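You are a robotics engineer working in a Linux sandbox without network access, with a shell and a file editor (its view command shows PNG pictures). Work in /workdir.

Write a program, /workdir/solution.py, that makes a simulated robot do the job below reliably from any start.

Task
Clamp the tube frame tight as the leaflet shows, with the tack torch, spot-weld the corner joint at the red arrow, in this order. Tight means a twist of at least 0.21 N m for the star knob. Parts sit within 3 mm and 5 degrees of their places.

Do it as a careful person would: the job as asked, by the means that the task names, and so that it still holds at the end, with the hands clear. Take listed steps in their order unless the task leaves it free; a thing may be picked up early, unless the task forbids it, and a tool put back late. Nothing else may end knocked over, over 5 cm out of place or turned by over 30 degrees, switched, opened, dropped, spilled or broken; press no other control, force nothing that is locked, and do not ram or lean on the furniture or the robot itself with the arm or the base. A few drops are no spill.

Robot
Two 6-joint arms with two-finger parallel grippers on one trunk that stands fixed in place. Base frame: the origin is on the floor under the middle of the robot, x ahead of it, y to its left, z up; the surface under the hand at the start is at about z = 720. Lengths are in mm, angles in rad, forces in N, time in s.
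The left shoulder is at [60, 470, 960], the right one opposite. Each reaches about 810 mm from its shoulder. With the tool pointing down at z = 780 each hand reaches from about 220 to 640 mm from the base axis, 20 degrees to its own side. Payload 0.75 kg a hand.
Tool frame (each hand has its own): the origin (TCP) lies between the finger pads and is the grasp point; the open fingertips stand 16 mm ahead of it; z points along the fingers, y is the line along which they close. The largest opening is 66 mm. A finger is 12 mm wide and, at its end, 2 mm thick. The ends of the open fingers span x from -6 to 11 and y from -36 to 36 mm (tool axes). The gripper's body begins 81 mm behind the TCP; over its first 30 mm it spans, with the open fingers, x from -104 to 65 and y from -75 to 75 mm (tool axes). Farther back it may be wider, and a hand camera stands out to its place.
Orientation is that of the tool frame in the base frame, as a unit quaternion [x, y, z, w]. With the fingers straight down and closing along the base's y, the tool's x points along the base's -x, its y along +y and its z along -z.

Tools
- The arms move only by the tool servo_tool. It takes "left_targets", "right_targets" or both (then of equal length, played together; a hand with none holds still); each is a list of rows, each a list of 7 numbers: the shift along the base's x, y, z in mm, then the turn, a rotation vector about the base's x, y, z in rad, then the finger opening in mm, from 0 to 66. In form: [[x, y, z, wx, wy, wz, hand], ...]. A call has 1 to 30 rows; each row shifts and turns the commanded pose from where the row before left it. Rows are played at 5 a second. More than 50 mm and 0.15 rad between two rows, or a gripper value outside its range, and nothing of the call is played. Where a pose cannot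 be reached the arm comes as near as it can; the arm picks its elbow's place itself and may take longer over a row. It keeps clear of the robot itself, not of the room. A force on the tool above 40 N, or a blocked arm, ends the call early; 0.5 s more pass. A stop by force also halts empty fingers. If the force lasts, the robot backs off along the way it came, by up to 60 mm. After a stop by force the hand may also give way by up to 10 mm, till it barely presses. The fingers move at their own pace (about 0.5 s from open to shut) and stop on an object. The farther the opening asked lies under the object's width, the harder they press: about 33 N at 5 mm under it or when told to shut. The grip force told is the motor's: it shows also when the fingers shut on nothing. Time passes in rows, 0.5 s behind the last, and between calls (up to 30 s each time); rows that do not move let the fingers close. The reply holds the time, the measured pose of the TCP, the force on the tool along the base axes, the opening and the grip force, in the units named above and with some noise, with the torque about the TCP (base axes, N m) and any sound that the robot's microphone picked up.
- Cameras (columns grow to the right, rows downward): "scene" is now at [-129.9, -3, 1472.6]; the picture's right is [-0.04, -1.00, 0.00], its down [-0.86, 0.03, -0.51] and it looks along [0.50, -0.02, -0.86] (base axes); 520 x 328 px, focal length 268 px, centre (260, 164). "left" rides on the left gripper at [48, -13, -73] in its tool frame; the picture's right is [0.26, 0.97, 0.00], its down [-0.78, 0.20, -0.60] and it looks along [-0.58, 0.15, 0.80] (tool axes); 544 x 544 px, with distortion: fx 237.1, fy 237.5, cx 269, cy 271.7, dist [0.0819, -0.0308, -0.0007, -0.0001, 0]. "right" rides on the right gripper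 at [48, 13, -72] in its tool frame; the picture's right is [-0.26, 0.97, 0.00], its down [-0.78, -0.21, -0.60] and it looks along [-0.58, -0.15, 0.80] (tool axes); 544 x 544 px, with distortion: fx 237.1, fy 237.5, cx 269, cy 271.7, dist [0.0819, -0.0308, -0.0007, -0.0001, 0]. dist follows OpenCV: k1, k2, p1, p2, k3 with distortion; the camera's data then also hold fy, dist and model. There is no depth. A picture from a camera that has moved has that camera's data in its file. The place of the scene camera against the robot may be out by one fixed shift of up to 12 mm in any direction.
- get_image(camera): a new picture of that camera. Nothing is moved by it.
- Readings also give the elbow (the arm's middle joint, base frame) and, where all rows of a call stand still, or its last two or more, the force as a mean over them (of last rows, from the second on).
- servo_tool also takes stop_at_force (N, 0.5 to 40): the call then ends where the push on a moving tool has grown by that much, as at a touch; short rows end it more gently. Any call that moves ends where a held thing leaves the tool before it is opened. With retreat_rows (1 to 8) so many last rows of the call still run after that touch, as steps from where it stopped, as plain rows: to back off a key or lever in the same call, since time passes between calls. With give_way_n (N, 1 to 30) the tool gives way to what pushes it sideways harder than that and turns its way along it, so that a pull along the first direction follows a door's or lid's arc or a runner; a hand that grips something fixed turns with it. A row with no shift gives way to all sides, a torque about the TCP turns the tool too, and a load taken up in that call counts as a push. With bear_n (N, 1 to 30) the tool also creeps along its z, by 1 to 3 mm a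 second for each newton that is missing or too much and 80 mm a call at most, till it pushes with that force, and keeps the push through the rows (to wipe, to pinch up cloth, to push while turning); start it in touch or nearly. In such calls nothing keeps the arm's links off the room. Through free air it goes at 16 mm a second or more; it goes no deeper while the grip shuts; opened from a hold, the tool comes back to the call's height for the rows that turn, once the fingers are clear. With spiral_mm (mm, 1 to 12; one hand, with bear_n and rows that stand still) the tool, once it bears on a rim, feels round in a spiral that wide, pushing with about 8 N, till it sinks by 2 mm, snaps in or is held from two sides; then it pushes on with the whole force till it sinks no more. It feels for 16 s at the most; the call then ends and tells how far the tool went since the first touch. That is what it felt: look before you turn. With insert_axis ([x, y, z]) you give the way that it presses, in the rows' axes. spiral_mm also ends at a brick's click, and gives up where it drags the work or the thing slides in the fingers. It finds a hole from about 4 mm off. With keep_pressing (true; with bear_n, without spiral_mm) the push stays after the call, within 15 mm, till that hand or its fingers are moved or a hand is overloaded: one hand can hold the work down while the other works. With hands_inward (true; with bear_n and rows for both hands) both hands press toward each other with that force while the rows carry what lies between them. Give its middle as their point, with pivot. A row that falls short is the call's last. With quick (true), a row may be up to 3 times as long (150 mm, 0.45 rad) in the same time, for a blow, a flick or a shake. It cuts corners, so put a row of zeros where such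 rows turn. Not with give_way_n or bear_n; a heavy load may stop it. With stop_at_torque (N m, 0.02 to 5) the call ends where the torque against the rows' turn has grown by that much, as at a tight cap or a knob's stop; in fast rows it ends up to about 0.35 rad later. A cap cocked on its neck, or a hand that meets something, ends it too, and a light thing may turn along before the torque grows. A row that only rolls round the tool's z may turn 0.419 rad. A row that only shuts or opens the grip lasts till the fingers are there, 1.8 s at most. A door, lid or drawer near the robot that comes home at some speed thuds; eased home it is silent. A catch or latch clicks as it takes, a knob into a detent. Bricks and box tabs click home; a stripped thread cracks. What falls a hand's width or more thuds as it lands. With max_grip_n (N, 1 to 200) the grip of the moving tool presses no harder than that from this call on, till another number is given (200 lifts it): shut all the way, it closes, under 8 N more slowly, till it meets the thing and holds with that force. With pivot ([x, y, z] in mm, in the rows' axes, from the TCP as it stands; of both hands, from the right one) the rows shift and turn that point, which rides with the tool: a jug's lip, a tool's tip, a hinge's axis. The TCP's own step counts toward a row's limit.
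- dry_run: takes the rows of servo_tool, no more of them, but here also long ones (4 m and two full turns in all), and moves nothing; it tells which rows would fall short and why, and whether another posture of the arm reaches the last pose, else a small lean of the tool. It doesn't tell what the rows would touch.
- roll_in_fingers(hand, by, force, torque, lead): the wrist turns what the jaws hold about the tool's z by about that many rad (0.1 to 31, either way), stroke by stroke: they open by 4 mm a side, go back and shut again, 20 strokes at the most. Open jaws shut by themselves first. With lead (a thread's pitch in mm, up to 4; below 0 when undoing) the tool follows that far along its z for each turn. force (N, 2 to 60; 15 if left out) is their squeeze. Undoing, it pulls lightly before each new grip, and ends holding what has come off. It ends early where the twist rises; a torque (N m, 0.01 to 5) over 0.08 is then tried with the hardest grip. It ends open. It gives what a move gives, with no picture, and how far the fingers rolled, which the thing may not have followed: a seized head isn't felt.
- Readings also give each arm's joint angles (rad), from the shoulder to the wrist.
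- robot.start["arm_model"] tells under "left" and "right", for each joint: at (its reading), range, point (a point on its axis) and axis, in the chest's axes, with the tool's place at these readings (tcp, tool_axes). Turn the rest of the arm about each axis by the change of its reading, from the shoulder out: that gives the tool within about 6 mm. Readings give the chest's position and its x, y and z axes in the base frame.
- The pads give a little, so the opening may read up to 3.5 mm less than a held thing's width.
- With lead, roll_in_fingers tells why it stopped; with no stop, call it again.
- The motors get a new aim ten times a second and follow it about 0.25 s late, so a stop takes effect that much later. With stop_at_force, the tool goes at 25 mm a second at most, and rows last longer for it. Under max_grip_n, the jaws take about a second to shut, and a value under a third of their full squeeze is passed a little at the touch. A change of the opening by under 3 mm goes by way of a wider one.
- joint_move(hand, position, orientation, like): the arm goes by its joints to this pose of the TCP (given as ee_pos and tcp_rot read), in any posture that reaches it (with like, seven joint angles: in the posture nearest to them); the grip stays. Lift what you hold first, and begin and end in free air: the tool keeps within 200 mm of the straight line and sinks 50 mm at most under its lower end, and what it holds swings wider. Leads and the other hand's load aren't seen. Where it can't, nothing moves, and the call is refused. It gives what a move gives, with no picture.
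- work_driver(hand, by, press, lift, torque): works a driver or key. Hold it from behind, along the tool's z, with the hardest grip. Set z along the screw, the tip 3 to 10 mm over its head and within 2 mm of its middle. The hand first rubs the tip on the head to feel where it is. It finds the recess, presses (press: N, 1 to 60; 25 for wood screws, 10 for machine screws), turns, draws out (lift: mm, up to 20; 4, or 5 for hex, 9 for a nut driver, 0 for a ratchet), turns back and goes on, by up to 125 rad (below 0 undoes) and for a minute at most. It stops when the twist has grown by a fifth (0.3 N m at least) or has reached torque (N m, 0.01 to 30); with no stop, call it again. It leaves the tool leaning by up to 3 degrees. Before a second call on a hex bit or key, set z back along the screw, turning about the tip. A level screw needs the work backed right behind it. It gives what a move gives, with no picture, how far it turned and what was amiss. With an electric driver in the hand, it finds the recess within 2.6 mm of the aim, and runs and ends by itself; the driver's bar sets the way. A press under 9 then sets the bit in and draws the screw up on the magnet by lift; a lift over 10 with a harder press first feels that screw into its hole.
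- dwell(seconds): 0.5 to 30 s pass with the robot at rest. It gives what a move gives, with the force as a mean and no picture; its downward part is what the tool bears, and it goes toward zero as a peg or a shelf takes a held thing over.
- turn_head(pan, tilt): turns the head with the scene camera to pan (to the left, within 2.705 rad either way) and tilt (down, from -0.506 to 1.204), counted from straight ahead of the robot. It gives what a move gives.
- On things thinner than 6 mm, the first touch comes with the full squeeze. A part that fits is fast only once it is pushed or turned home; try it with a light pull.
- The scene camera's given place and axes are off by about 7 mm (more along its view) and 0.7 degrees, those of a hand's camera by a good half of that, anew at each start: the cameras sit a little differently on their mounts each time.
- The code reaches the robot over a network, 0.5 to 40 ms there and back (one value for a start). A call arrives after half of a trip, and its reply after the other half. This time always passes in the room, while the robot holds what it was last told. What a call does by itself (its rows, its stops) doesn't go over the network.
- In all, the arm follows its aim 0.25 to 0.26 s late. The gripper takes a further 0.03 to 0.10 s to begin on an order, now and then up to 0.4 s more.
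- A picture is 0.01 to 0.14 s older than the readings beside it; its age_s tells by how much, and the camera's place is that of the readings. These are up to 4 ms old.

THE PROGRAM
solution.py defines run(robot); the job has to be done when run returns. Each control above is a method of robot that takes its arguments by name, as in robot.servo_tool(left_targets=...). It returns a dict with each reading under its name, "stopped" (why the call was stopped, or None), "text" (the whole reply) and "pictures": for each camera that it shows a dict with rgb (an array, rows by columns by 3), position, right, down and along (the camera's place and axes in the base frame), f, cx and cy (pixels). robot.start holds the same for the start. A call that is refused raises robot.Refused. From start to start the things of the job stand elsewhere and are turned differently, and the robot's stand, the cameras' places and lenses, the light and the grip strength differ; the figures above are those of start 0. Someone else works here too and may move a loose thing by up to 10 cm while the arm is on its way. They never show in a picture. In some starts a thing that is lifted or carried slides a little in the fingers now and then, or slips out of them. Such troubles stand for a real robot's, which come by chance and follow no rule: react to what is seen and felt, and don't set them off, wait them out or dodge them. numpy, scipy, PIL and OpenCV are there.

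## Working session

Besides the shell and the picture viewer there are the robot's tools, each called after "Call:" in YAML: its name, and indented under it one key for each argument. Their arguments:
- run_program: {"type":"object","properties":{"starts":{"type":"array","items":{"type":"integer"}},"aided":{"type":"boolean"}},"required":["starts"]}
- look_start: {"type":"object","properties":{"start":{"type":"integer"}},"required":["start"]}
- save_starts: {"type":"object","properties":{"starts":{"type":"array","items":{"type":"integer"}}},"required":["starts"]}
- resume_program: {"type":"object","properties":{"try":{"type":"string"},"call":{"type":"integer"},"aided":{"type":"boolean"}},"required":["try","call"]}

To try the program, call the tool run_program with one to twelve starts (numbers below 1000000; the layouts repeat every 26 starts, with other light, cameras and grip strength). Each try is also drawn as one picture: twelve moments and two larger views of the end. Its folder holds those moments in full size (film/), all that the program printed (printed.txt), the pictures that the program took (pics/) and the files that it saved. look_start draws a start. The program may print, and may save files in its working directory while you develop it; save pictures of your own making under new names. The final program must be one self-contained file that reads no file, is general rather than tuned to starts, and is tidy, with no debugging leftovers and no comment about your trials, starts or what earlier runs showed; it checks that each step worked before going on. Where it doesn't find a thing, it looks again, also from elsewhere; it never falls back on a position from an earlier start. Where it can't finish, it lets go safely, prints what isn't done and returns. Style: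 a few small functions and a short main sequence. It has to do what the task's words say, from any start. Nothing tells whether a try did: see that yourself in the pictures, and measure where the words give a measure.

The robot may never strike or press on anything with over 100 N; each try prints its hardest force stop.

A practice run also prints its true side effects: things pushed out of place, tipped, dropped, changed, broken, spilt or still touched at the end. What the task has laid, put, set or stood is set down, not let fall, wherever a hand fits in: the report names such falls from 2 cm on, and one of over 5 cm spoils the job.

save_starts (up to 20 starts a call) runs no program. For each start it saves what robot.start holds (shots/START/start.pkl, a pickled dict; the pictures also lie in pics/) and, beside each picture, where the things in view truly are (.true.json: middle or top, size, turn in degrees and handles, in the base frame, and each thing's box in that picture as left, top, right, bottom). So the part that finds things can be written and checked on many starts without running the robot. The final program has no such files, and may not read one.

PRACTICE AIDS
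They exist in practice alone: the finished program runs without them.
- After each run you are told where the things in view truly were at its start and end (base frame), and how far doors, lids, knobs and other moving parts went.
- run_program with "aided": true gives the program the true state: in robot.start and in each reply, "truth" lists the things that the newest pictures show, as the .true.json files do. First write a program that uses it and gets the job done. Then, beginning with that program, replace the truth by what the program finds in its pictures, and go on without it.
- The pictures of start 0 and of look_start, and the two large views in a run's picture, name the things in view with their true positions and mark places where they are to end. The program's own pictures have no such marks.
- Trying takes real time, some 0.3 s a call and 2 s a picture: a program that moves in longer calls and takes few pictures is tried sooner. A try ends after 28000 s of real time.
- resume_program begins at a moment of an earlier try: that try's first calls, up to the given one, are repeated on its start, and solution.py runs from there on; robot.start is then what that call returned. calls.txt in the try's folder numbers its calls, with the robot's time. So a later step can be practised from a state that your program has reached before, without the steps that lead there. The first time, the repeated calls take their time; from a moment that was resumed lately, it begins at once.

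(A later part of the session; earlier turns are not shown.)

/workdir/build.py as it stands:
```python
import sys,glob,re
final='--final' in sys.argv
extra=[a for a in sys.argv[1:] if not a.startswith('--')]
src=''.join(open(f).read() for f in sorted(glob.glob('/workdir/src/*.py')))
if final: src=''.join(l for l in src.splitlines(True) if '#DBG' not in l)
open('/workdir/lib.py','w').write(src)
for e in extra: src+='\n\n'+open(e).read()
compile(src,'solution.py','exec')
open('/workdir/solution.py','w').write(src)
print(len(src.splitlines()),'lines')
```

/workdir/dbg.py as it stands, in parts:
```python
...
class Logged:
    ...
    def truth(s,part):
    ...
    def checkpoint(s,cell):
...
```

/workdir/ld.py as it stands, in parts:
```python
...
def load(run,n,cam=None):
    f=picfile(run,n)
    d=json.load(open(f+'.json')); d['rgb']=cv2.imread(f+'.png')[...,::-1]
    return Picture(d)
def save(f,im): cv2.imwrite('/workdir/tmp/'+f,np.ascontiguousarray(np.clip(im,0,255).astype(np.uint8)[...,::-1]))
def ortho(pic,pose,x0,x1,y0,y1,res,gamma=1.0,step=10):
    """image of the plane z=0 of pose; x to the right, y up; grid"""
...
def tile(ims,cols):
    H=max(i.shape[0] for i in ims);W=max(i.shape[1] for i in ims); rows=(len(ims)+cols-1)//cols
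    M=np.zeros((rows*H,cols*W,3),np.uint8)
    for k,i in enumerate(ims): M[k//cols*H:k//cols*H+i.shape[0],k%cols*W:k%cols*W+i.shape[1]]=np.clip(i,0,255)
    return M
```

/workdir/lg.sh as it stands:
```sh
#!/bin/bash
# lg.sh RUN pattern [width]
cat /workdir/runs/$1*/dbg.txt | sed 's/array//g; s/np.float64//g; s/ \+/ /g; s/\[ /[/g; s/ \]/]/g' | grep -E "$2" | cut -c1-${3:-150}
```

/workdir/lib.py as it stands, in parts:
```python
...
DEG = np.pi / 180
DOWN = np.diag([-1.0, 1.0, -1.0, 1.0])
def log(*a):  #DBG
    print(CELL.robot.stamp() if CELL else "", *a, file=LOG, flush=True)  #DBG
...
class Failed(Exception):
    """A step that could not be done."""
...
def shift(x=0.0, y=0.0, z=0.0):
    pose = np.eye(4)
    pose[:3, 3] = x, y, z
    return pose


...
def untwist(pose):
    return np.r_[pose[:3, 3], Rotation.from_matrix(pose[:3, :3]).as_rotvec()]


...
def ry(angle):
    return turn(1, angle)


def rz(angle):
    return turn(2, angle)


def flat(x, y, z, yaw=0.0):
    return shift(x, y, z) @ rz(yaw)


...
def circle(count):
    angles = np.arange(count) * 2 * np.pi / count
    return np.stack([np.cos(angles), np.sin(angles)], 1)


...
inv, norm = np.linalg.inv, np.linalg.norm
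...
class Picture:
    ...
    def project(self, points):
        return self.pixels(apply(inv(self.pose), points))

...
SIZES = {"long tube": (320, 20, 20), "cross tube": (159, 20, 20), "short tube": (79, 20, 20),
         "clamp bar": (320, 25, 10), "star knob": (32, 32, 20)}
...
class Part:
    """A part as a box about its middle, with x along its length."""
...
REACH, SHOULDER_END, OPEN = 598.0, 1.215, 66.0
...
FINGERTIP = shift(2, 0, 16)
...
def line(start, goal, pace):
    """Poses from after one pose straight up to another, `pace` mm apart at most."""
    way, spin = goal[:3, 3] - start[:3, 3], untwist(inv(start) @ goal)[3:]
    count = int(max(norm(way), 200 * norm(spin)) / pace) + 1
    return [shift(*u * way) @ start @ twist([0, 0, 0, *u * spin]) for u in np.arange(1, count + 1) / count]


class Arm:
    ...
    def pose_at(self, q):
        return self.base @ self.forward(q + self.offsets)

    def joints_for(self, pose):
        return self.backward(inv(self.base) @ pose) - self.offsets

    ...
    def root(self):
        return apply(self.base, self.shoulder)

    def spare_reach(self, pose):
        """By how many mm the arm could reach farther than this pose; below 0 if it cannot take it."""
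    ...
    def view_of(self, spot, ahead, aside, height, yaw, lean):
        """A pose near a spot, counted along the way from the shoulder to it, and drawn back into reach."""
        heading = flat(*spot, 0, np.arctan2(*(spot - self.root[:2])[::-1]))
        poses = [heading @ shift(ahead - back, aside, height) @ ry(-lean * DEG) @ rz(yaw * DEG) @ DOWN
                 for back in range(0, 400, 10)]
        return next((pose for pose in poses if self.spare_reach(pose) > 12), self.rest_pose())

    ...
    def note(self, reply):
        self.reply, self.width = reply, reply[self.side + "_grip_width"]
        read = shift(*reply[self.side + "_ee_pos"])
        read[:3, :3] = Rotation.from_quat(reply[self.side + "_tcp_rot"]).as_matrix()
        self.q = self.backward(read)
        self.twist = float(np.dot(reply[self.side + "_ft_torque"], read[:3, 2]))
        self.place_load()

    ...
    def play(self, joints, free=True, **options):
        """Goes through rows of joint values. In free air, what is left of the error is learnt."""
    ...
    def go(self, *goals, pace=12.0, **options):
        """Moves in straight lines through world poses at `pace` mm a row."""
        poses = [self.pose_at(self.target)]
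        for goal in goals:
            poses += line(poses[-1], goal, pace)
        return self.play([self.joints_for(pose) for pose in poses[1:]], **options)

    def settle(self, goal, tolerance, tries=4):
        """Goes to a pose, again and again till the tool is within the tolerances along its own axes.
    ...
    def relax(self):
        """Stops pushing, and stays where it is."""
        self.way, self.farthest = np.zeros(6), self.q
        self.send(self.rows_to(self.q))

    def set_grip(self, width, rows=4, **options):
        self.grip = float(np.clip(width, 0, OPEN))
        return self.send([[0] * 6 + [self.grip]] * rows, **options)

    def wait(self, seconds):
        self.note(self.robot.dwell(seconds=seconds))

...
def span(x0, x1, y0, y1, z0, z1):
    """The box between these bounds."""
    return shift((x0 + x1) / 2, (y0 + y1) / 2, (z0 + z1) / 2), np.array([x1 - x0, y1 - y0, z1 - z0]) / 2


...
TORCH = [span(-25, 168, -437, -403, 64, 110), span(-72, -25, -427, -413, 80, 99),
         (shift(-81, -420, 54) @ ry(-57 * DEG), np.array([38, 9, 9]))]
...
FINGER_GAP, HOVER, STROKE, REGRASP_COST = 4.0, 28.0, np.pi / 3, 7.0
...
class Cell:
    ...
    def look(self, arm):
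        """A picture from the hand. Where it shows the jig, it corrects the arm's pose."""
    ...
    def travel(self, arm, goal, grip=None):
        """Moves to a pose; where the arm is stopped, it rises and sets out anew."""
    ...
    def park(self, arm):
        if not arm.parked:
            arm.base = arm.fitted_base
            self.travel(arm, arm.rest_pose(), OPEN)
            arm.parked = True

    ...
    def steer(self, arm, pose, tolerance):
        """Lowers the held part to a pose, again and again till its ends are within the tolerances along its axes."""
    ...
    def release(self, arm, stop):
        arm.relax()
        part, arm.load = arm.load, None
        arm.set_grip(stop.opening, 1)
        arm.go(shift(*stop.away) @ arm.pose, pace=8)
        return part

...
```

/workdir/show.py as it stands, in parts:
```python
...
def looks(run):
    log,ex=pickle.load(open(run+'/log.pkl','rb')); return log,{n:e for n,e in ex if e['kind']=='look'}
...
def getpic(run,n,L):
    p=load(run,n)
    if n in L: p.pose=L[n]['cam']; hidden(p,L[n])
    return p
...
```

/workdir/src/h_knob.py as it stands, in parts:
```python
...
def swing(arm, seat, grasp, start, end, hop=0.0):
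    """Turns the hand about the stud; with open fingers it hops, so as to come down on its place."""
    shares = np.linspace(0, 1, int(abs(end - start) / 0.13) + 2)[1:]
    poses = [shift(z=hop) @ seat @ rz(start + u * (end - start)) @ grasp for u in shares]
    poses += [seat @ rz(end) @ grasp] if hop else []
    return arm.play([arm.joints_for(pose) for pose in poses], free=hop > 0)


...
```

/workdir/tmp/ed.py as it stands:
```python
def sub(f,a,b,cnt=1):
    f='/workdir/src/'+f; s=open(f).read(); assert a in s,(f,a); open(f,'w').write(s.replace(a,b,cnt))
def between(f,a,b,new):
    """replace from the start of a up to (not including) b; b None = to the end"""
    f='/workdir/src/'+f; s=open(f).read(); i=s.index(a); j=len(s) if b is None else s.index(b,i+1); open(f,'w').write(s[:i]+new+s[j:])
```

```bash
cd /workdir; ./lg.sh 024 "LEG|AGAIN|check|tight|cut|SOUND|TURN|pulled|survey|Error|CHECK" 140 | head -90
```

```text
[4 4s] survey [('lon', 14, 211, -2, 179, 1.0), ('lon', 5, 264, -2, 4, 1.0), ('cla', -31, 511, -7, 15, 1.0), ('cro', 197, 447, -2, 83, 1.0), 
[50 96s] survey [('lon', 14, 211, -2, 179, 1.0), ('lon', 5, 264, -2, 4, 1.0), ('cla', -31, 511, -7, 15, 1.0), ('cro', 197, 448, -2, 83, 1.0)
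[54 102s] LEG long tube [-90. 0.] from [14. 211. -2.] left s 0.0 lean -10.0 cost [4.98 2.96 1.94] True
[94 153s] check 0.84 (405, 397, 0, 0) [-0.01 0.19 -0.98 -0.02 0.36 -1.46] T-err [-0.27 -0. -1.22] yaw 0.0 tilt 0/0.1
[94 153s] CHECKPOINT 94 t 152.8
[94 153s] LEG long tube [90. 0.] from [5. 264. -2.] left s 0.0 lean 0.0 cost [12.04 0.14 0.16] [-165. 80. -2.]
[114 185s] LEG long tube [90. 0.] from [-165. 80. -2.] right s 0.0 lean -28.0 cost [4.69 0.47 2.38] True
[140 223s] check 0.84 (473, 457, 0, 0) [-0. -0.36 -0.39 -0. -0.49 -0.51] T-err [-0.43 0. -0.45] yaw -0.0 tilt 0/0.0
[140 223s] CHECKPOINT 140 t 223.1
[140 223s] LEG cross tube [0. -150.] from [-59. 322. -2.] left s -20.0 lean 0.0 cost [9.72 0.14 0.21] [-165. 0. -2.]
[160 257s] LEG cross tube [0. -150.] from [-165. 0. -2.] right s -20.0 lean -10.0 cost [2.03 0.19 1.16] True
[186 296s] check 0.84 (270, 258, 0, 0) [0.08 -0.3 -1.38 0.07 0.2 -0.16] T-err [-1. -0.05 -0.77] yaw 0.2 tilt 0/0.4
[186 296s] CHECKPOINT 186 t 296.1
[186 296s] LEG cross tube [0. 150.] from [120. 335. -2.] left s -20.0 lean 0.0 cost [1.99 0.11 1.21] True
[213 332s] check 0.84 (270, 257, 0, 0) [0.05 0.06 -1.32 0.05 -0.45 -0.51] T-err [-1. -0.2 -0.91] yaw -0.2 tilt 0/0.3
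[213 332s] CHECKPOINT 213 t 331.6
[213 332s] LEG cross tube [0. -50.] from [-18. 424. -2.] left s -20.0 lean 0.0 cost [9.71 0.1 0.21] [-165. 0. -2.]
[230 357s] LEG cross tube [0. -50.] from [-165. 0. -2.] right s -20.0 lean 0.0 cost [2.06 0.18 1.19] True
[254 395s] check 0.84 (270, 256, 0, 0) [0.06 -0.28 -0.81 0.06 0.37 0.17] T-err [0. 0.04 -0.32] yaw 0.2 tilt 0/0.4
[254 395s] CHECKPOINT 254 t 395.2
[254 395s] LEG cross tube [0. 50.] from [197. 448. -2.] left s -20.0 lean 12.0 cost [6.73 2.88 2.25] True
[315 476s] check 0.84 (229, 218, 0, 0) [-0.06 0.32 -0.91 -0.06 0.17 -1.81] T-err [-0. 0.25 -1.36] yaw -0.1 tilt 0/0.3
[315 476s] CHECKPOINT 315 t 475.8
[315 476s] LEG short tube [35. 100.] from [8. -229. -2.] right s 0.0 lean -36.0 cost [7.48 1.37 2.77] True
[353 530s] check 0.84 (96, 96, 0, 0) [0.02 -0.11 -0.12 0.02 -0.12 0.07] T-err [-0.12 -1. -0.02] yaw -0.0 tilt 0/0.1
[353 530s] CHECKPOINT 353 t 529.8
[353 530s] LEG short tube [-35. 100.] from [-131. -209. -2.] right s -12.0 lean 24.0 cost [6.78 2.15 1.54] True
[380 569s] check 0.84 (130, 129, 0, 0) [-0.04 0.27 -0.37 -0.04 0.13 -0.69] T-err [-0.2 -1. -0.53] yaw -0.1 tilt 0/0.2
[380 569s] CHECKPOINT 380 t 569.4
[380 569s] LEG short tube [35. -100.] from [198. -190. -2.] right s -12.0 lean 24.0 cost [4.77 0.08 1.6] True
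[424 626s] check 0.84 (129, 129, 0, 0) [-0.01 -0.29 -0.57 -0.01 -0.39 -0.64] T-err [0.34 -1. -0.61] yaw -0.1 tilt 0/0.1
[424 626s] CHECKPOINT 424 t 626.4
[424 626s] LEG short tube [-35. -100.] from [-24. -296. -2.] right s 12.0 lean -20.0 cost [2.91 0.06 1.89] True
[458 673s] check 0.84 (135, 135, 0, 0) [0.02 -0.34 -1.01 0.01 -0.05 -0.89] T-err [0.2 -1. -0.95] yaw 0.2 tilt 0/0.1
[458 673s] CHECKPOINT 458 t 672.9
[458 673s] LEG short tube [35. 0.] from [138. -288. -2.] right s 0.0 lean 12.0 cost [2.72 0.18 1.53] True
[484 706s] check 0.84 (132, 132, 0, 0) [-0.03 0.33 -0.43 -0.03 -0.03 -0.69] T-err [-0.15 1. -0.56] yaw -0.3 tilt 0/0.2
[484 706s] CHECKPOINT 484 t 706.5
[484 706s] LEG short tube [-35. 0.] from [-122. -292. -2.] right s 0.0 lean 0.0 cost [1.59 0.27 1.23] True
[510 742s] check 0.84 (134, 134, 0, 0) [0.02 0.16 -0.83 0.02 -0.28 -0.65] T-err [0.06 -1. -0.74] yaw -0.3 tilt 0/0.1
[510 742s] CHECKPOINT 510 t 741.6
[510 742s] LEG clamp bar [0. 0.] from [-31. 511. -7.] left s 0.0 lean -28.0 cost [6.53 0.76 1.93] True
[539 780s] check 0.84 (487, 487, 0, 0) [-0.01 -0.17 -1.43 -0.01 0.46 -2.04] T-err [-0.15 -1. -1.73] yaw 0.1 tilt 0/0.1
[539 780s] CHECKPOINT 539 t 779.8
[539 780s] LEG star knob [0. 100.] from [-55. -364. -2.] right s 0.0 lean 24.0 cost [4.9 0.53 1.45] True
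[561 817s] pulled [1.66 -1.7 11.51] T-err [-0.07 2.25 -0.7] yaw -58.5 tilt 1/0.9
[569 832s] pulled [-2. -0.91 3.18] T-err [-2.39 0.62 2.6] yaw -57.4 tilt 0/1.1
[575 842s] cut short right stopped in row 4 (right hand): the force on the tool passed its limit at 40 N (the readings are from after the st
[580 851s] cut short right stopped in row 8 (right hand): the force on the tool passed its limit at 40 N (the readings are from after the st
[581 852s] pulled [-0.4 -0.4 0.4] T-err [-0.9 1.9 6.96] yaw -45.2 tilt 0/0.6
[584 856s] TURN left lean 12.0 half 75.0
[679 1083s] TURN left lean 12.0 half 29.999999999999996
[695 1101s] CHECKPOINT 695 t 1101.4
[695 1101s] LEG star knob [0. -100.] from [-82. -444. -2.] right s 0.0 lean 24.0 cost [4.71 1.65 0.14] True
[713 1134s] pulled [1.19 2.49 8.21] T-err [0.03 1.6 0.15] yaw -30.5 tilt 1/1.2
[720 1148s] pulled [0.69 1.39 9.11] T-err [-0.24 1.81 -1.11] yaw -30.0 tilt 1/1.2
[726 1160s] pulled [1.59 1.48 11.22] T-err [0.13 1.84 -0.62] yaw -30.5 tilt 2/1.0
[733 1174s] pulled [-0.48 -0.22 0.5] T-err [-0.35 1.31 -0.1] yaw -30.7 tilt 0/0.9
[736 1178s] TURN right lean 0.0 half 75.0
[818 1382s] TURN right lean 0.0 half 29.999999999999996
[830 1404s] CHECKPOINT 830 t 1403.5
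[831 1409s] CHECKPOINT 831 t 1408.6
```

```bash
cd /workdir && ./lg.sh 024 "." 130 | awk '/LEG star knob/{p=1} /TURN/{p=0} p' | grep -v "steer\|refind" | head -50; ./lg.sh 024 "twist|regrip|TURN" | awk '/twist/{printf "%s ", $4} /regrip/{printf "|"} /TURN/{printf "\nTURN "} END {print ""}'; ./lg.sh 024 "steer|lowered|in\?" | awk '{print $3}' | sort | uniq -c
```

```text
[539 780s] LEG star knob [0. 100.] from [-55. -364. -2.] right s 0.0 lean 24.0 cost [4.9 0.53 1.45] True
[550 798s] gripped 31.3 [1.17 -0.93 -0.33] 33.2
[552 800s] watch 0.84 (24, 24, 0, 0) [0.4 0.25 0.03 -0. -0.11 -0.] T-err [0.32 -0.78 -0.9] yaw -58.9 tilt 1/0.3
[555 807s] watch 0.84 (24, 24, 0, 0) [0.16 0. -0.11 -0. -0.99 -0.] T-err [0.12 1.37 -0.91] yaw -59.2 tilt 1/0.4
[559 813s] set on [1.28 -0. 2.84] T-err [-1.09 1.91 -0.16] yaw -59.1 tilt 1/0.3
[561 817s] pulled [1.66 -1.7 11.51] T-err [-0.07 2.25 -0.7] yaw -58.5 tilt 1/0.9
[563 822s] watch 0.84 (24, 24, 0, 0) [0.09 0. -0.2 -0. -1.04 -0.] T-err [0.06 0.78 -0.86] yaw -59.4 tilt 1/0.6
[567 828s] set on [0.85 2.06 -0.33] T-err [-0.85 2.06 -0.33] yaw -58.9 tilt 0/0.3
[569 832s] pulled [-2. -0.91 3.18] T-err [-2.39 0.62 2.6] yaw -57.4 tilt 0/1.1
[571 837s] watch 0.71 (24, 17, 0, 0) [-0.56 0. -1.4 -0. -0.31 -0.] T-err [-0.93 -2.04 1.29] yaw -55.9 tilt 0/1.4
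[575 842s] cut short right stopped in row 4 (right hand): the force on the tool passed its limit at 40 N (the readings are from af
[579 849s] set on [-1.27 0.74 7.33] T-err [-1.42 -0.38 7.33] yaw -44.9 tilt 0/0.4
[580 851s] cut short right stopped in row 8 (right hand): the force on the tool passed its limit at 40 N (the readings are from af
[581 852s] pulled [-0.4 -0.4 0.4] T-err [-0.9 1.9 6.96] yaw -45.2 tilt 0/0.6
[695 1101s] LEG star knob [0. -100.] from [-82. -444. -2.] right s 0.0 lean 24.0 cost [4.71 1.65 0.14] True
[703 1116s] gripped 31.3 [1. -0.05 0.87] 32.7
[705 1118s] watch 0.79 (24, 19, 0, 0) [1.7 0.78 0.25 -0. 0.01 0.] T-err [0.17 -0.7 -0.61] yaw -30.2 tilt 3/0.5
[708 1125s] watch 0.84 (24, 24, 0, 0) [0.34 0. 0.05 -0. -0.71 -0.] T-err [0.46 0.31 -0.09] yaw -30.0 tilt 2/0.8
[711 1130s] set on [1.18 0.11 2.77] T-err [-1.03 1.68 -1.23] yaw -30.1 tilt 2/0.4
[713 1134s] pulled [1.19 2.49 8.21] T-err [0.03 1.6 0.15] yaw -30.5 tilt 1/1.2
[715 1139s] watch 0.84 (24, 24, 0, 0) [0.21 0. -0.04 -0. -0.86 -0.] T-err [0.28 0.16 -0.27] yaw -30.0 tilt 3/0.5
[718 1144s] set on [1.99 -0.08 2.65] T-err [-0.23 0.93 -1.35] yaw -30.0 tilt 2/0.6
[720 1148s] pulled [0.69 1.39 9.11] T-err [-0.24 1.81 -1.11] yaw -30.0 tilt 1/1.2
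[722 1153s] watch 0.84 (24, 24, 0, 0) [0.09 0. -0.12 -0. -0.87 -0.] T-err [-0.32 -0.21 -0.55] yaw -29.9 tilt 2/0.4
[724 1156s] set on [2.15 0.47 3.22] T-err [-1.37 1.48 0.22] yaw -30.1 tilt 3/0.6
[726 1160s] pulled [1.59 1.48 11.22] T-err [0.13 1.84 -0.62] yaw -30.5 tilt 2/1.0
[728 1165s] watch 0.84 (24, 24, 0, 0) [-0.04 0. -0.22 -0. -0.96 -0.] T-err [0.24 0.19 -0.32] yaw -29.8 tilt 3/0.4
[731 1170s] set on [-0.02 1.49 -0.27] T-err [-0.76 1.28 -0.27] yaw -30.2 tilt 0/0.2
[733 1174s] pulled [-0.48 -0.22 0.5] T-err [-0.35 1.31 -0.1] yaw -30.7 tilt 0/0.9

TURN |0.02 |-0.05 |-0.05 |-0.07 |-0.06 |-0.09 |-0.01 |0.09 |-0.09 |-0.08 |-0.05 |0.03 |0.04 -0.11 -0.14 -0.13 -0.12 -0.15 -0.1 -0.09 -0.04 -0.12 |-0.04 -0.1 -0.13 -0.12 -0.09 -0.07 -0.15 0.02 -0.08 -0.0 |-0.01 0.09 0.08 0.2 
TURN |0.23 0.2 0.09 0.24 0.27 0.39 
TURN |0.03 |0.04 |0.02 |0.0 |0.02 |-0.04 |0.01 |-0.1 |-0.05 |0.04 |-0.0 |-0.04 |0.01 0.0 0.0 0.02 0.04 0.02 -0.03 -0.06 0.05 0.01 |0.01 -0.0 0.03 0.03 -0.02 0.06 0.25 
TURN |0.31 0.39 
     20 in?
      1 lowered
     70 steer
```

```bash
cd /workdir && python3 - <<'EOF'
import sys; sys.path.insert(0,'/workdir/tmp')
from ed import *
between('h_knob.py','''    for attempt in range(12):''','def best_turn','''    for attempt in range(16):
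        aim = seat @ shift(*circle(7)[3 * attempt % 7] * np.clip(attempt - 1, 0, 9) / 4)
        cell.steer(arm, shift(z=8) @ aim @ rz(STROKE / 2), (1, 1, 3))
        arm.go(shift(z=-2) @ aim @ rz(STROKE / 2) @ inv(arm.hold), pace=3, free=False)
        log("set on", untwist(inv(seat) @ arm.load.pose)[:3], cell.robot.truth(arm.load))  #DBG
        swing(arm, shift(z=-2) @ aim, inv(arm.hold), STROKE / 2, -STROKE / 2)
        down = arm.pose
        arm.go(shift(z=10) @ down, pace=4, free=False)
        log("pulled", (arm.pose - down)[:3, 3], cell.robot.truth(arm.load))  #DBG
        if arm.pose[2, 3] - down[2, 3] < 4.5:
            cell.release(arm, leg.leave)
            return
        swing(arm, shift(z=10) @ aim, inv(arm.hold), -STROKE / 2, STROKE / 2)
    raise Failed("the knob does not take on its stud")


''')
EOF
cat > exp/r8.py <<'EOF'
RESUME='/workdir/runs/024_start0/state_831.pkl'
SIZES["tack torch"]=(130,32,36)
def tt(cell):
    return [(np.array(t['centre'])-[465,-60,732],t['yaw'],t['tilt'],np.array(t['handles'][0])-[465,-60,732]) for t in cell.robot.log[-1][3].get('truth',[]) if t['name']=='tack torch']
def resumed(cell):
    L,R=cell.arms
    home=flat(60,-420,91); grasp=shift(0,0,-13)@DOWN@inv(FINGERTIP)
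    for pose in (flat(-150,-330,120,-50*DEG)@ry(-20*DEG)@DOWN, flat(-130,-330,60,-80*DEG)@ry(-30*DEG)@DOWN,flat(-160,-190,90,0)@DOWN,shift(-70,0,130)@home@grasp,shift(0,0,70)@home@grasp):
        cell.travel(R,pose,OPEN); cell.look(R); log('view')
    cell.travel(R,shift(z=45)@home@grasp,50); cell.look(R)
    R.settle(home@grasp,(2,1.5,2)); R.set_grip(0,1); log('grip',R.width,tt(cell))
    torch=Part("tack torch",home); torch.points=np.r_[torch.points,[(-156,0,-61),(-130,0,-20),(105,0,0)]]
    R.load,R.hold=torch,inv(R.pose)@home; cell.torch=[]
    R.go(shift(z=45)@home@grasp,pace=6); log('lifted',torch.pose[:3,3],(R.q-R.target)*1000,tt(cell)); cell.look(R)
    goal=flat(83.5,-150,91.5)
    cell.travel(R,shift(z=20)@goal@inv(R.hold)); R.settle(shift(z=20)@goal@inv(R.hold),(1,1,1)); cell.look(R); log('hover',torch.pose[:3,3],R.bias*1000,tt(cell))
    cell.robot.checkpoint(cell)
    R.settle(goal@inv(R.hold),(1,1,1)); cell.look(R); log('at',torch.pose[:3,3],R.bias*1000,tt(cell))
    cell.torch=[span(-80,190,-170,-130,20,110),span(20,150,-230,-70,100,400)]
    for v in ((-110,-60,90,10,20),(-110,60,90,-20,20),(-100,0,60,0,30)):
        cell.travel(L,L.view_of((-80,-150),*v),OPEN); cell.look(L); log('left view',L.pose[:3,3],torch.pose[:3,3],tt(cell))
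    R.note(L.reply); log('right now',torch.pose[:3,3])
    spot=np.array([185,70]); head=np.arctan2(*(spot-L.root[:2])[::-1])
    for lean in range(0,80,5):
        press=flat(*spot,39,head)@ry(-lean*DEG)@DOWN@shift(z=-16)
        if L.spare_reach(shift(z=-8)@press)>5: break
    log('lean',lean)
    cell.travel(L,shift(-40*np.cos(head),-40*np.sin(head),60)@press,OPEN); cell.look(L)
    cell.travel(L,shift(z=20)@press,0); cell.look(L); L.settle(shift(z=8)@press,(1.5,1.5,1.5)); cell.look(L)
    cell.robot.checkpoint(cell)
    for z in (4,2,0,-2,-4,-6,-9):
        L.go(shift(z=z)@press,pace=3,free=False); log('press',z,(L.pose@shift(z=16))[:3,3],[l for l in L.reply['text'].split('\n') if not l.startswith(('left','right','chest','head','t:'))])
    L.wait(1.0); log([l for l in L.reply['text'].split('\n') if not l.startswith(('left','right','chest','head','t:'))])
    L.go(shift(z=20)@press); log([l for l in L.reply['text'].split('\n') if not l.startswith(('left','right','chest','head','t:'))])
    R.note(L.reply); log('right now',torch.pose[:3,3],tt(cell))
    cell.travel(L,L.view_of((-80,-150),-100,0,60,0,30),OPEN); cell.look(L)
    R.go(shift(z=40)@R.pose); cell.look(L)
    cell.robot.checkpoint(cell)
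EOF
python3 build.py exp/r8.py
```

```text
1471 lines
```

Call:
resume_program:
  try: "024_start0"
  call: 831
  aided: true

```text
start 0: the program ran to its end; ended at 1479 s after 51 calls; force stops 2, the hardest at 40 N; side effects: tack button was pressed out of turn; picture: runs/025_start0/film.png
truly, at the start (base frame, mm): long tube middle [479.0, 152.0, 730.0], turned 0.0 degrees; long tube middle [469.0, 204.0, 730.0], turned 4.0 degrees; cross tube middle [406.0, 263.0, 730.0], turned 4.0 degrees; cross tube middle [585.0, 275.0, 730.0], turned 0.0 degrees; cross tube middle [447.0, 366.0, 730.0], turned 3.0 degrees; cross tube middle [662.0, 390.0, 730.0], turned 83.0 degrees; short tube middle [334.0, -269.0, 730.0], turned 1.0 degrees; short tube middle [342.0, -353.0, 730.0], turned 107.0 degrees; short tube middle [473.0, -289.0, 730.0], turned 14.0 degrees; short tube middle [440.0, -355.0, 730.0], turned 2.0 degrees; short tube middle [663.0, -250.0, 730.0], turned 25.0 degrees; short tube middle [603.0, -348.0, 730.0], turned -128.0 degrees; clamp bar middle [435.0, 453.0, 725.0], turned 15.0 degrees; star knob middle [410.0, -424.0, 730.0], turned -166.0 degrees; star knob middle [384.0, -504.0, 730.0], turned 120.0 degrees; tack torch middle [497.0, -480.0, 800.0], turned 180.0 degrees
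truly, at the end (base frame, mm): long tube middle [375.0, -60.0, 742.0], turned 90.0 degrees; long tube middle [555.0, -60.0, 742.0], turned -90.0 degrees; cross tube middle [464.0, -210.0, 742.0], turned -180.0 degrees; cross tube middle [465.0, 90.0, 742.0], turned 0.0 degrees; cross tube middle [465.0, -110.0, 742.0], turned -180.0 degrees; cross tube middle [466.0, -10.0, 742.0], turned 0.0 degrees; short tube middle [430.0, -59.0, 742.0], turned 90.0 degrees; short tube middle [430.0, -161.0, 742.0], turned 90.0 degrees; short tube middle [500.0, -161.0, 742.0], turned 90.0 degrees; short tube middle [500.0, -61.0, 742.0], turned -90.0 degrees; clamp bar middle [465.0, -59.0, 757.0], turned 90.0 degrees; star knob middle [465.0, -160.0, 772.0], turned 129.0 degrees; tack torch middle [521.0, -208.0, 837.0], turned -180.0 degrees; frame jig middle [465.0, -60.0, 746.0], turned -90.0 degrees; tack torch trigger middle [526.0, -208.0, 838.0], slid to -0.0 (shut 0.0, open 5.0); weld start button middle [651.0, 10.0, 766.0], slid to -0.0 (shut 0.0, open 4.0)
truly, parts that move: tack torch trigger slides from 0 (shut) to 5 (open) mm: -0 at the start, -0 to -0 on the way, -0 at the end; weld start button slides from 0 (shut) to 4 (open) mm: -0 at the start, -0 to -0 on the way, -0 at the end
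real 99 s
```

```bash
cd /workdir; ./lg.sh 025 "." 220 | head -60
```

```text
[2 1413s] view
[4 1416s] view
[6 1420s] view
[8 1424s] view
[10 1426s] view
[14 1430s] grip 31.5 [(([32., -420., 68.]), 180.0, 0, ([60., -420., 91.]))]
[15 1433s] lifted [58.07 -419.81 130.11] [2.4 10.66 5.73 -0.66 -8.51 -2.23] [(([31., -420., 107.]), -180.0, 0, ([58., -420., 130.]))]
[20 1438s] hover [84.44 -151.94 111.27] [13.27 -7.05 6.27 -3.35 -8.51 0.89] [(([56., -151., 88.]), 180.0, 0, ([84., -151., 111.]))]
[20 1438s] CHECKPOINT 20 t 1437.8
[25 1442s] at [83.29 -149.93 87.96] [9.07 -2.85 -19.11 -2.53 3.22 -1.94] [(([55., -149., 66.]), -180.0, 0, ([82., -149., 88.]))]
[27 1448s] left view [-187.33 -77.56 88.22] [83.29 -149.93 87.96] [(([55., -149., 66.]), 180.0, 0, ([83., -149., 88.]))]
[29 1451s] left view [-75.52 -26.95 87.43] [83.29 -149.93 87.96] [(([55., -149., 66.]), 180.0, 0, ([83., -149., 88.]))]
[31 1453s] left view [-123.61 -58.96 60.17] [83.29 -149.93 87.96] [(([55., -149., 66.]), 180.0, 0, ([83., -149., 88.]))]
[31 1453s] right now [83.33 -148.35 87.98]
[31 1453s] lean 50
[37 1459s] CHECKPOINT 37 t 1459.4
[38 1460s] press 4 [186.42 70.47 46.3] ['stops so far: 2, the hardest at 40 N']
[39 1461s] press 2 [186.9 69.83 46.22] ['stops so far: 2, the hardest at 40 N']
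[40 1462s] SOUND heard: click
[40 1462s] press 0 [186.9 69.54 44.12] ['heard: click', 'stops so far: 2, the hardest at 40 N']
[41 1462s] press -2 [187.25 69.08 43.87] ['stops so far: 2, the hardest at 40 N']
[42 1463s] press -4 [187.55 69.11 43.19] ['stops so far: 2, the hardest at 40 N']
[43 1464s] press -6 [187.94 68.7 43.21] ['stops so far: 2, the hardest at 40 N']
[44 1465s] press -9 [188.03 68.39 42.6] ['stops so far: 2, the hardest at 40 N']
[45 1466s] ['stops so far: 2, the hardest at 40 N']
[46 1468s] ['stops so far: 2, the hardest at 40 N']
[46 1468s] right now [83.23 -148.65 86.69] [(([55., -149., 65.]), 180.0, 0, ([83., -149., 87.]))]
[51 1479s] CHECKPOINT 51 t 1478.7
```

```bash
cd /workdir && python3 - <<'EOF'
from show import *
run='/workdir/runs/025_start0'; log,L=looks(run); print(sorted(L)); print([(n,L[n]['info']) for n in sorted(L)])
ims=[load(run,n).rgb[::-1,::-1] for n in (27,29,31,37,49,51)]
save('a.png',tile(ims,3))
EOF
```

```text
[2, 4, 6, 8, 10, 12, 16, 20, 25, 27, 29, 31, 33, 35, 37, 49, 51]
[(2, None), (4, None), (6, (36, 36, np.float64(1.0), 0.08)), (8, None), (10, None), (12, None), (16, None), (20, None), (25, (49, 36, np.float64(0.73), 0.08)), (27, None), (29, (70, 56, np.float64(0.77), 0.09)), (31, (63, 40, np.float64(0.59), 0.09)), (33, None), (35, None), (37, None), (49, (60, 41, np.float64(0.65), 0.07)), (51, (60, 43, np.float64(0.65), 0.15))]
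```

View /workdir/tmp/a.png

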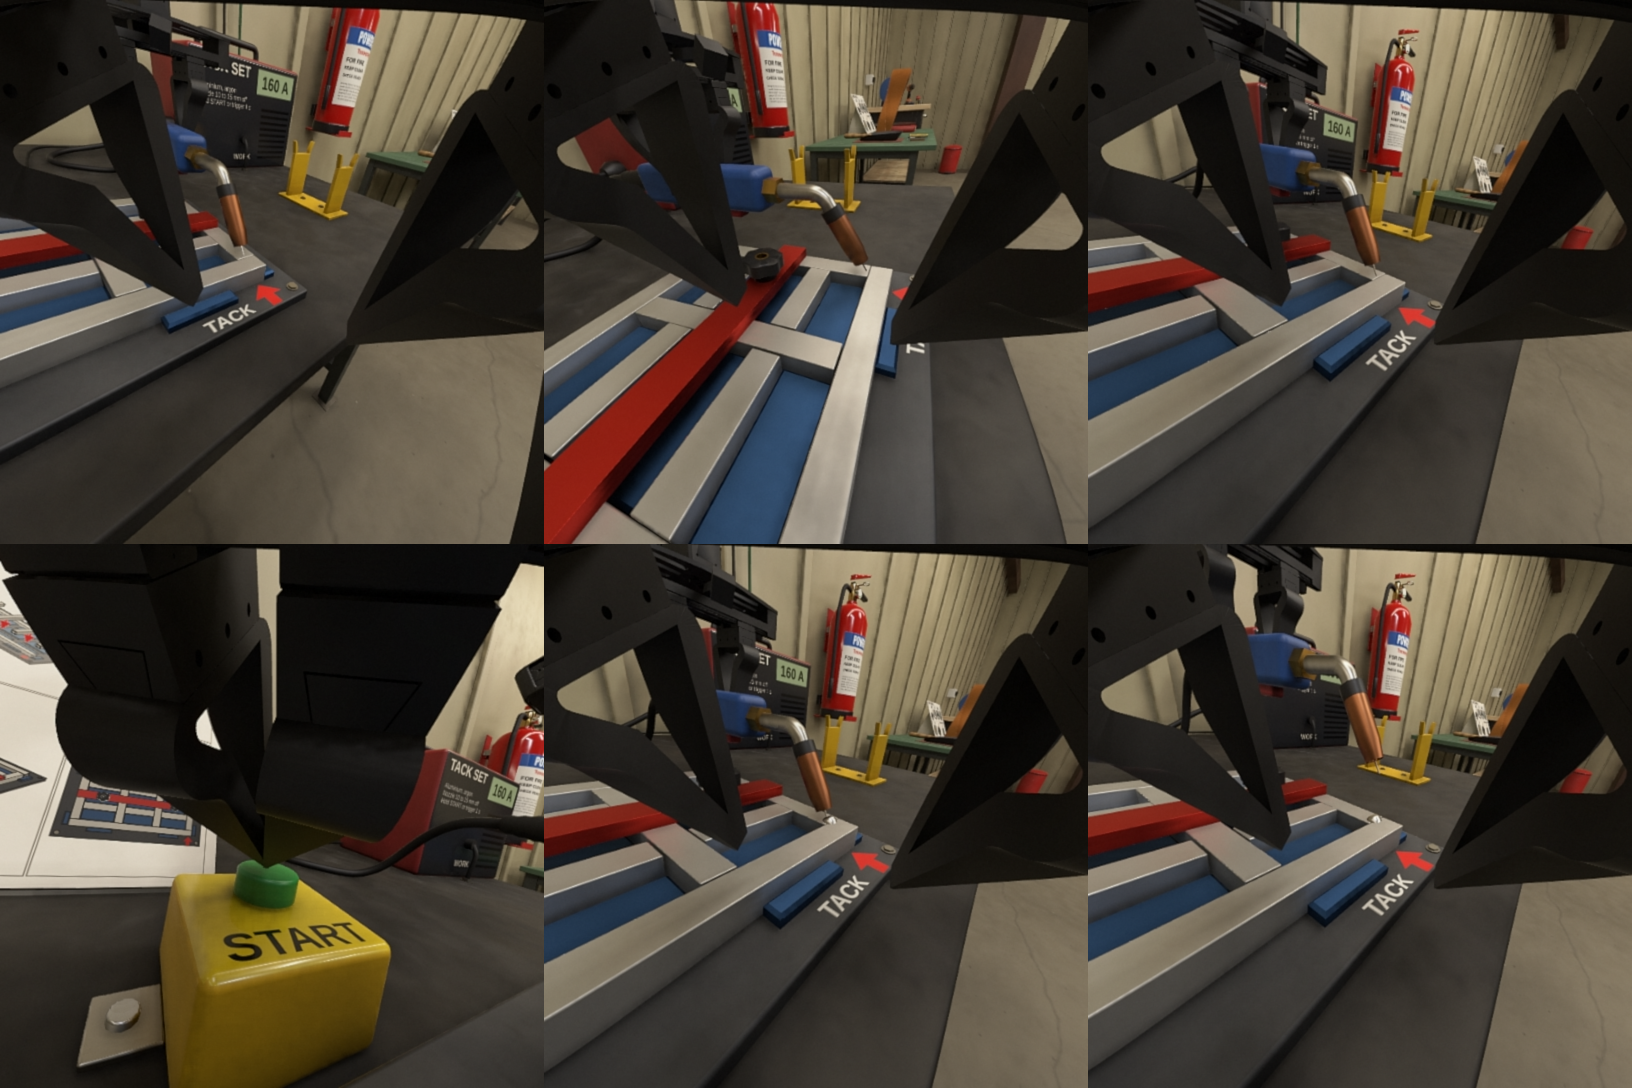

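```bash
cd /workdir && python3 - <<'EOF'
from show import *
run='/workdir/runs/025_start0'; log,L=looks(run)
ims=[]
for n in (29,31,49,51):
    p=getpic(run,n,L); u,v=p.project(np.array([[-76,-150,35.]]))[0].astype(int)
    ims.append(cv2.resize(p.rgb[v-45:v+45,u-45:u+45],None,fx=5,fy=5,interpolation=cv2.INTER_CUBIC)[::-1,::-1])
for n in (29,31,51):
    p=getpic(run,n,L); ims.append(ortho(p,shift(z=20),-125,-35,-195,-105,0.2))
p=getpic(run,6,L); ims.append(ortho(p,shift(z=0),-150,-60,-195,-105,0.2))
save('a.png',tile(ims,4))
EOF
```

```text
(no output)
```

View /workdir/tmp/a.png

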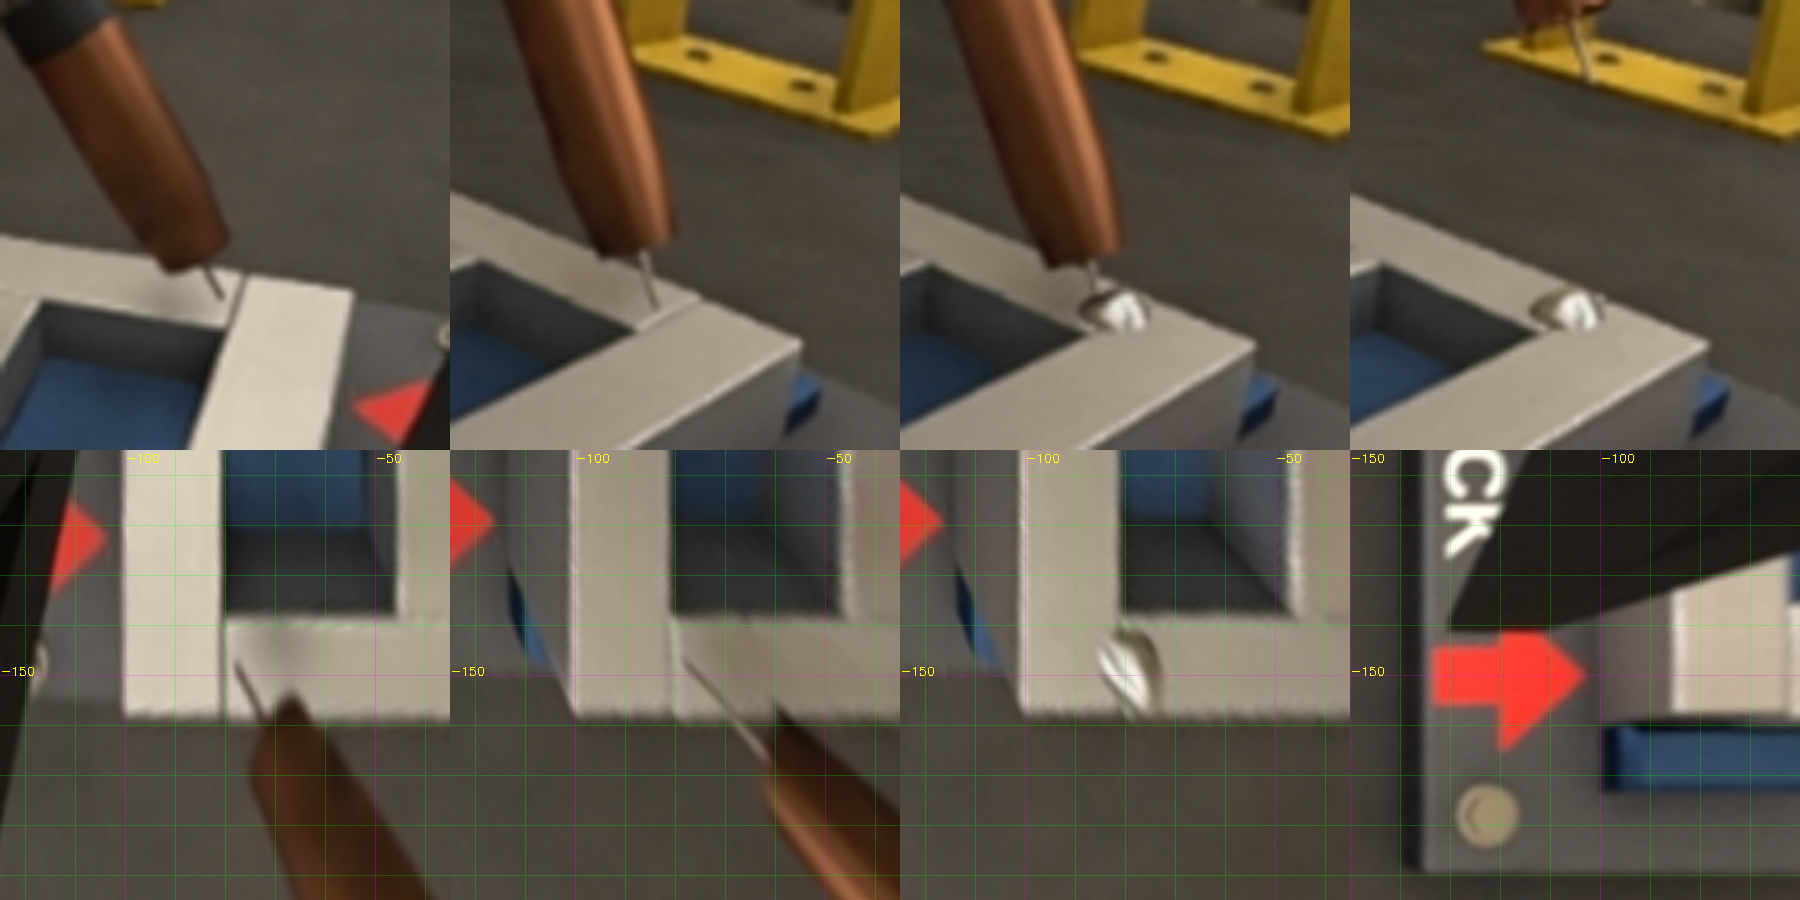

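```bash
cd /workdir && cat > exp/r9.py <<'EOF'
RESUME='/workdir/runs/024_start0/state_831.pkl'
SIZES["tack torch"]=(130,32,36)
def tt(cell):
    return [(t['yaw'],t['tilt'],np.array(t['handles'][0])-[465,-60,732]) for t in cell.robot.log[-1][3].get('truth',[]) if t['name']=='tack torch']
def extra(r): return [l for l in r['text'].split('\n') if not l.startswith(('left','right','chest','head','t:','stops'))]
def resumed(cell):
    L,R=cell.arms
    home=flat(60,-420,91); grasp=shift(0,0,-13)@DOWN@inv(FINGERTIP)
    cell.travel(R,shift(z=45)@home@grasp,50)
    R.settle(home@grasp,(2,1.5,2)); R.set_grip(0,1); log('grip',R.width,tt(cell))
    torch=Part("tack torch",home); torch.points=np.r_[torch.points,[(-156,0,-61),(-130,0,-20),(105,0,0)]]
    R.load,R.hold=torch,inv(R.pose)@home; cell.torch=[]
    R.go(shift(z=45)@home@grasp,pace=6)
    goal=flat(83.3,-150,90.5)
    cell.travel(R,shift(z=20)@goal@inv(R.hold)); cell.look(R)
    spot=np.array([185,70]); head=np.arctan2(*(spot-L.root[:2])[::-1])
    press=flat(*spot,44,head)@ry(-50*DEG)@DOWN@shift(z=-16)
    cell.travel(L,shift(z=20)@press,0); L.settle(shift(z=8)@press,(1.5,1.5,1.5))
    for k in range(10):
        R.go(shift(z=7)@goal@inv(R.hold),goal@inv(R.hold)); e=torch.pose[:3,3]-goal[:3,3]; log('steer',e,tt(cell))
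        if k==0: cell.look(R)
        elif (abs(e)<[1.2,1.2,0.8]).all(): break
    R.relax(); log('relaxed',torch.pose[:3,3],tt(cell))
    down=shift(z=-7)@press
    L.play([L.joints_for(p) for p in line(L.pose_at(L.target),down,5)+[down]*7+line(down,shift(z=15)@press,8)]); log(extra(L.reply))
    R.note(L.reply); log('right now',torch.pose[:3,3],tt(cell))
    R.go(shift(z=40)@R.pose)
    cell.travel(L,L.view_of((-80,-150),-100,0,60,0,30),OPEN); cell.look(L); cell.park(L)
    cell.travel(R,shift(z=45)@home@inv(R.hold)); cell.look(R)
    for k in range(4):
        R.go(shift(z=30)@home@inv(R.hold),shift(z=22)@home@inv(R.hold)); log('over stand',torch.pose[:3,3],tt(cell))
    R.go(shift(z=-3)@home@inv(R.hold),pace=4,free=False); log('down',torch.pose[:3,3],tt(cell)); R.relax(); R.load=None; R.set_grip(50,1); R.go(shift(z=50)@R.pose); log('left',tt(cell)); cell.torch=TORCH; cell.park(R)
EOF
python3 build.py exp/r9.py
```

```text
1465 lines
```

Call:
resume_program:
  try: "024_start0"
  call: 831
  aided: true

```text
start 0: the program ran to its end; ended at 1474 s after 38 calls; force stops 0; side effects: none; picture: runs/026_start0/film.png
truly, at the start (base frame, mm): long tube middle [479.0, 152.0, 730.0], turned 0.0 degrees; long tube middle [469.0, 204.0, 730.0], turned 4.0 degrees; cross tube middle [406.0, 263.0, 730.0], turned 4.0 degrees; cross tube middle [585.0, 275.0, 730.0], turned 0.0 degrees; cross tube middle [447.0, 366.0, 730.0], turned 3.0 degrees; cross tube middle [662.0, 390.0, 730.0], turned 83.0 degrees; short tube middle [334.0, -269.0, 730.0], turned 1.0 degrees; short tube middle [342.0, -353.0, 730.0], turned 107.0 degrees; short tube middle [473.0, -289.0, 730.0], turned 14.0 degrees; short tube middle [440.0, -355.0, 730.0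], turned 2.0 degrees; short tube middle [663.0, -250.0, 730.0], turned 25.0 degrees; short tube middle [603.0, -348.0, 730.0], turned -128.0 degrees; clamp bar middle [435.0, 453.0, 725.0], turned 15.0 degrees; star knob middle [410.0, -424.0, 730.0], turned -166.0 degrees; star knob middle [384.0, -504.0, 730.0], turned 120.0 degrees; tack torch middle [497.0, -480.0, 800.0], turned 180.0 degrees
truly, at the end (base frame, mm): long tube middle [375.0, -60.0, 742.0], turned 90.0 degrees; long tube middle [555.0, -60.0, 742.0], turned -90.0 degrees; cross tube middle [464.0, -210.0, 742.0], turned -180.0 degrees; cross tube middle [465.0, 90.0, 742.0], turned 0.0 degrees; cross tube middle [465.0, -110.0, 742.0], turned -180.0 degrees; cross tube middle [466.0, -10.0, 742.0], turned 0.0 degrees; short tube middle [430.0, 41.0, 742.0], turned 90.0 degrees; short tube middle [430.0, -59.0, 742.0], turned 90.0 degrees; short tube middle [500.0, 41.0, 742.0], turned -90.0 degrees; short tube middle [430.0, -161.0, 742.0], turned 90.0 degrees; short tube middle [500.0, -161.0, 742.0], turned 90.0 degrees; short tube middle [500.0, -61.0, 742.0], turned -90.0 degrees; clamp bar middle [465.0, -59.0, 757.0], turned 90.0 degrees; star knob middle [465.0, 40.0, 772.0], turned -118.0 degrees; star knob middle [465.0, -160.0, 772.0], turned 129.0 degrees; tack torch middle [499.0, -481.0, 800.0], turned -180.0 degrees
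real 67 s
```

```bash
cd /workdir; ./lg.sh 026 "." 220 | head -60
```

```text
[6 1417s] grip 31.5 [(-180.0, 0, ([60., -421., 91.]))]
[14 1432s] steer [-1.9 0.5 1.57] [(180.0, 0, ([81., -151., 92.]))]
[16 1434s] steer [-0.32 -1.22 -0.57] [(180.0, 0, ([82., -153., 90.]))]
[17 1435s] steer [-0.71 -1.83 -1.16] [(180.0, 1, ([82., -153., 90.]))]
[18 1436s] steer [0.88 -0.52 1.03] [(180.0, 0, ([83., -152., 92.]))]
[19 1438s] steer [0.98 0.08 1.63] [(180.0, 0, ([84., -152., 92.]))]
[20 1440s] steer [-0.62 0.17 -1.47] [(-180.0, 0, ([82., -151., 89.]))]
[21 1441s] steer [0.58 -0.43 0.63] [(-180.0, 0, ([83., -152., 91.]))]
[22 1442s] relaxed [83.38 -150.33 91.13] [(180.0, 0, ([83., -152., 91.]))]
[23 1446s] SOUND heard: click
[23 1446s] ['heard: click']
[23 1446s] right now [83.58 -150.43 91.43] [(180.0, 0, ([83., -152., 92.]))]
[30 1462s] over stand [63.48 -420.55 114.89] [(-179.0, 0, ([63., -422., 115.]))]
[31 1463s] over stand [59.88 -420.34 112.9] [(180.0, 0, ([59., -422., 113.]))]
[32 1465s] over stand [60.98 -420.74 115.29] [(180.0, 0, ([60., -422., 116.]))]
[33 1466s] over stand [60.78 -420.74 113.89] [(180.0, 0, ([60., -422., 114.]))]
[34 1468s] down [61.09 -419.59 90.4] [(180.0, 0, ([60., -421., 91.]))]
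[37 1472s] left [(-180.0, 0, ([62., -421., 91.]))]
```

```bash
cd /workdir && python3 - <<'EOF'
from show import *
run='/workdir/runs/026_start0'; log,L=looks(run); print(sorted(L))
ims=[]
for n in (26,):
    p=getpic(run,n,L); u,v=p.project(np.array([[-80,-150,25.]]))[0].astype(int)
    ims.append(cv2.resize(p.rgb[v-45:v+45,u-45:u+45],None,fx=5,fy=5,interpolation=cv2.INTER_CUBIC)[::-1,::-1])
    ims.append(ortho(p,shift(z=20),-125,-35,-195,-105,0.2))
f=cv2.imread(run+'/film.png')[600:,:,::-1]
save('a.png',np.concatenate([np.pad(tile(ims,2),((0,0),(0,f.shape[1]-900),(0,0))),f]))
EOF
```

```text
[9, 15, 26, 29]
```

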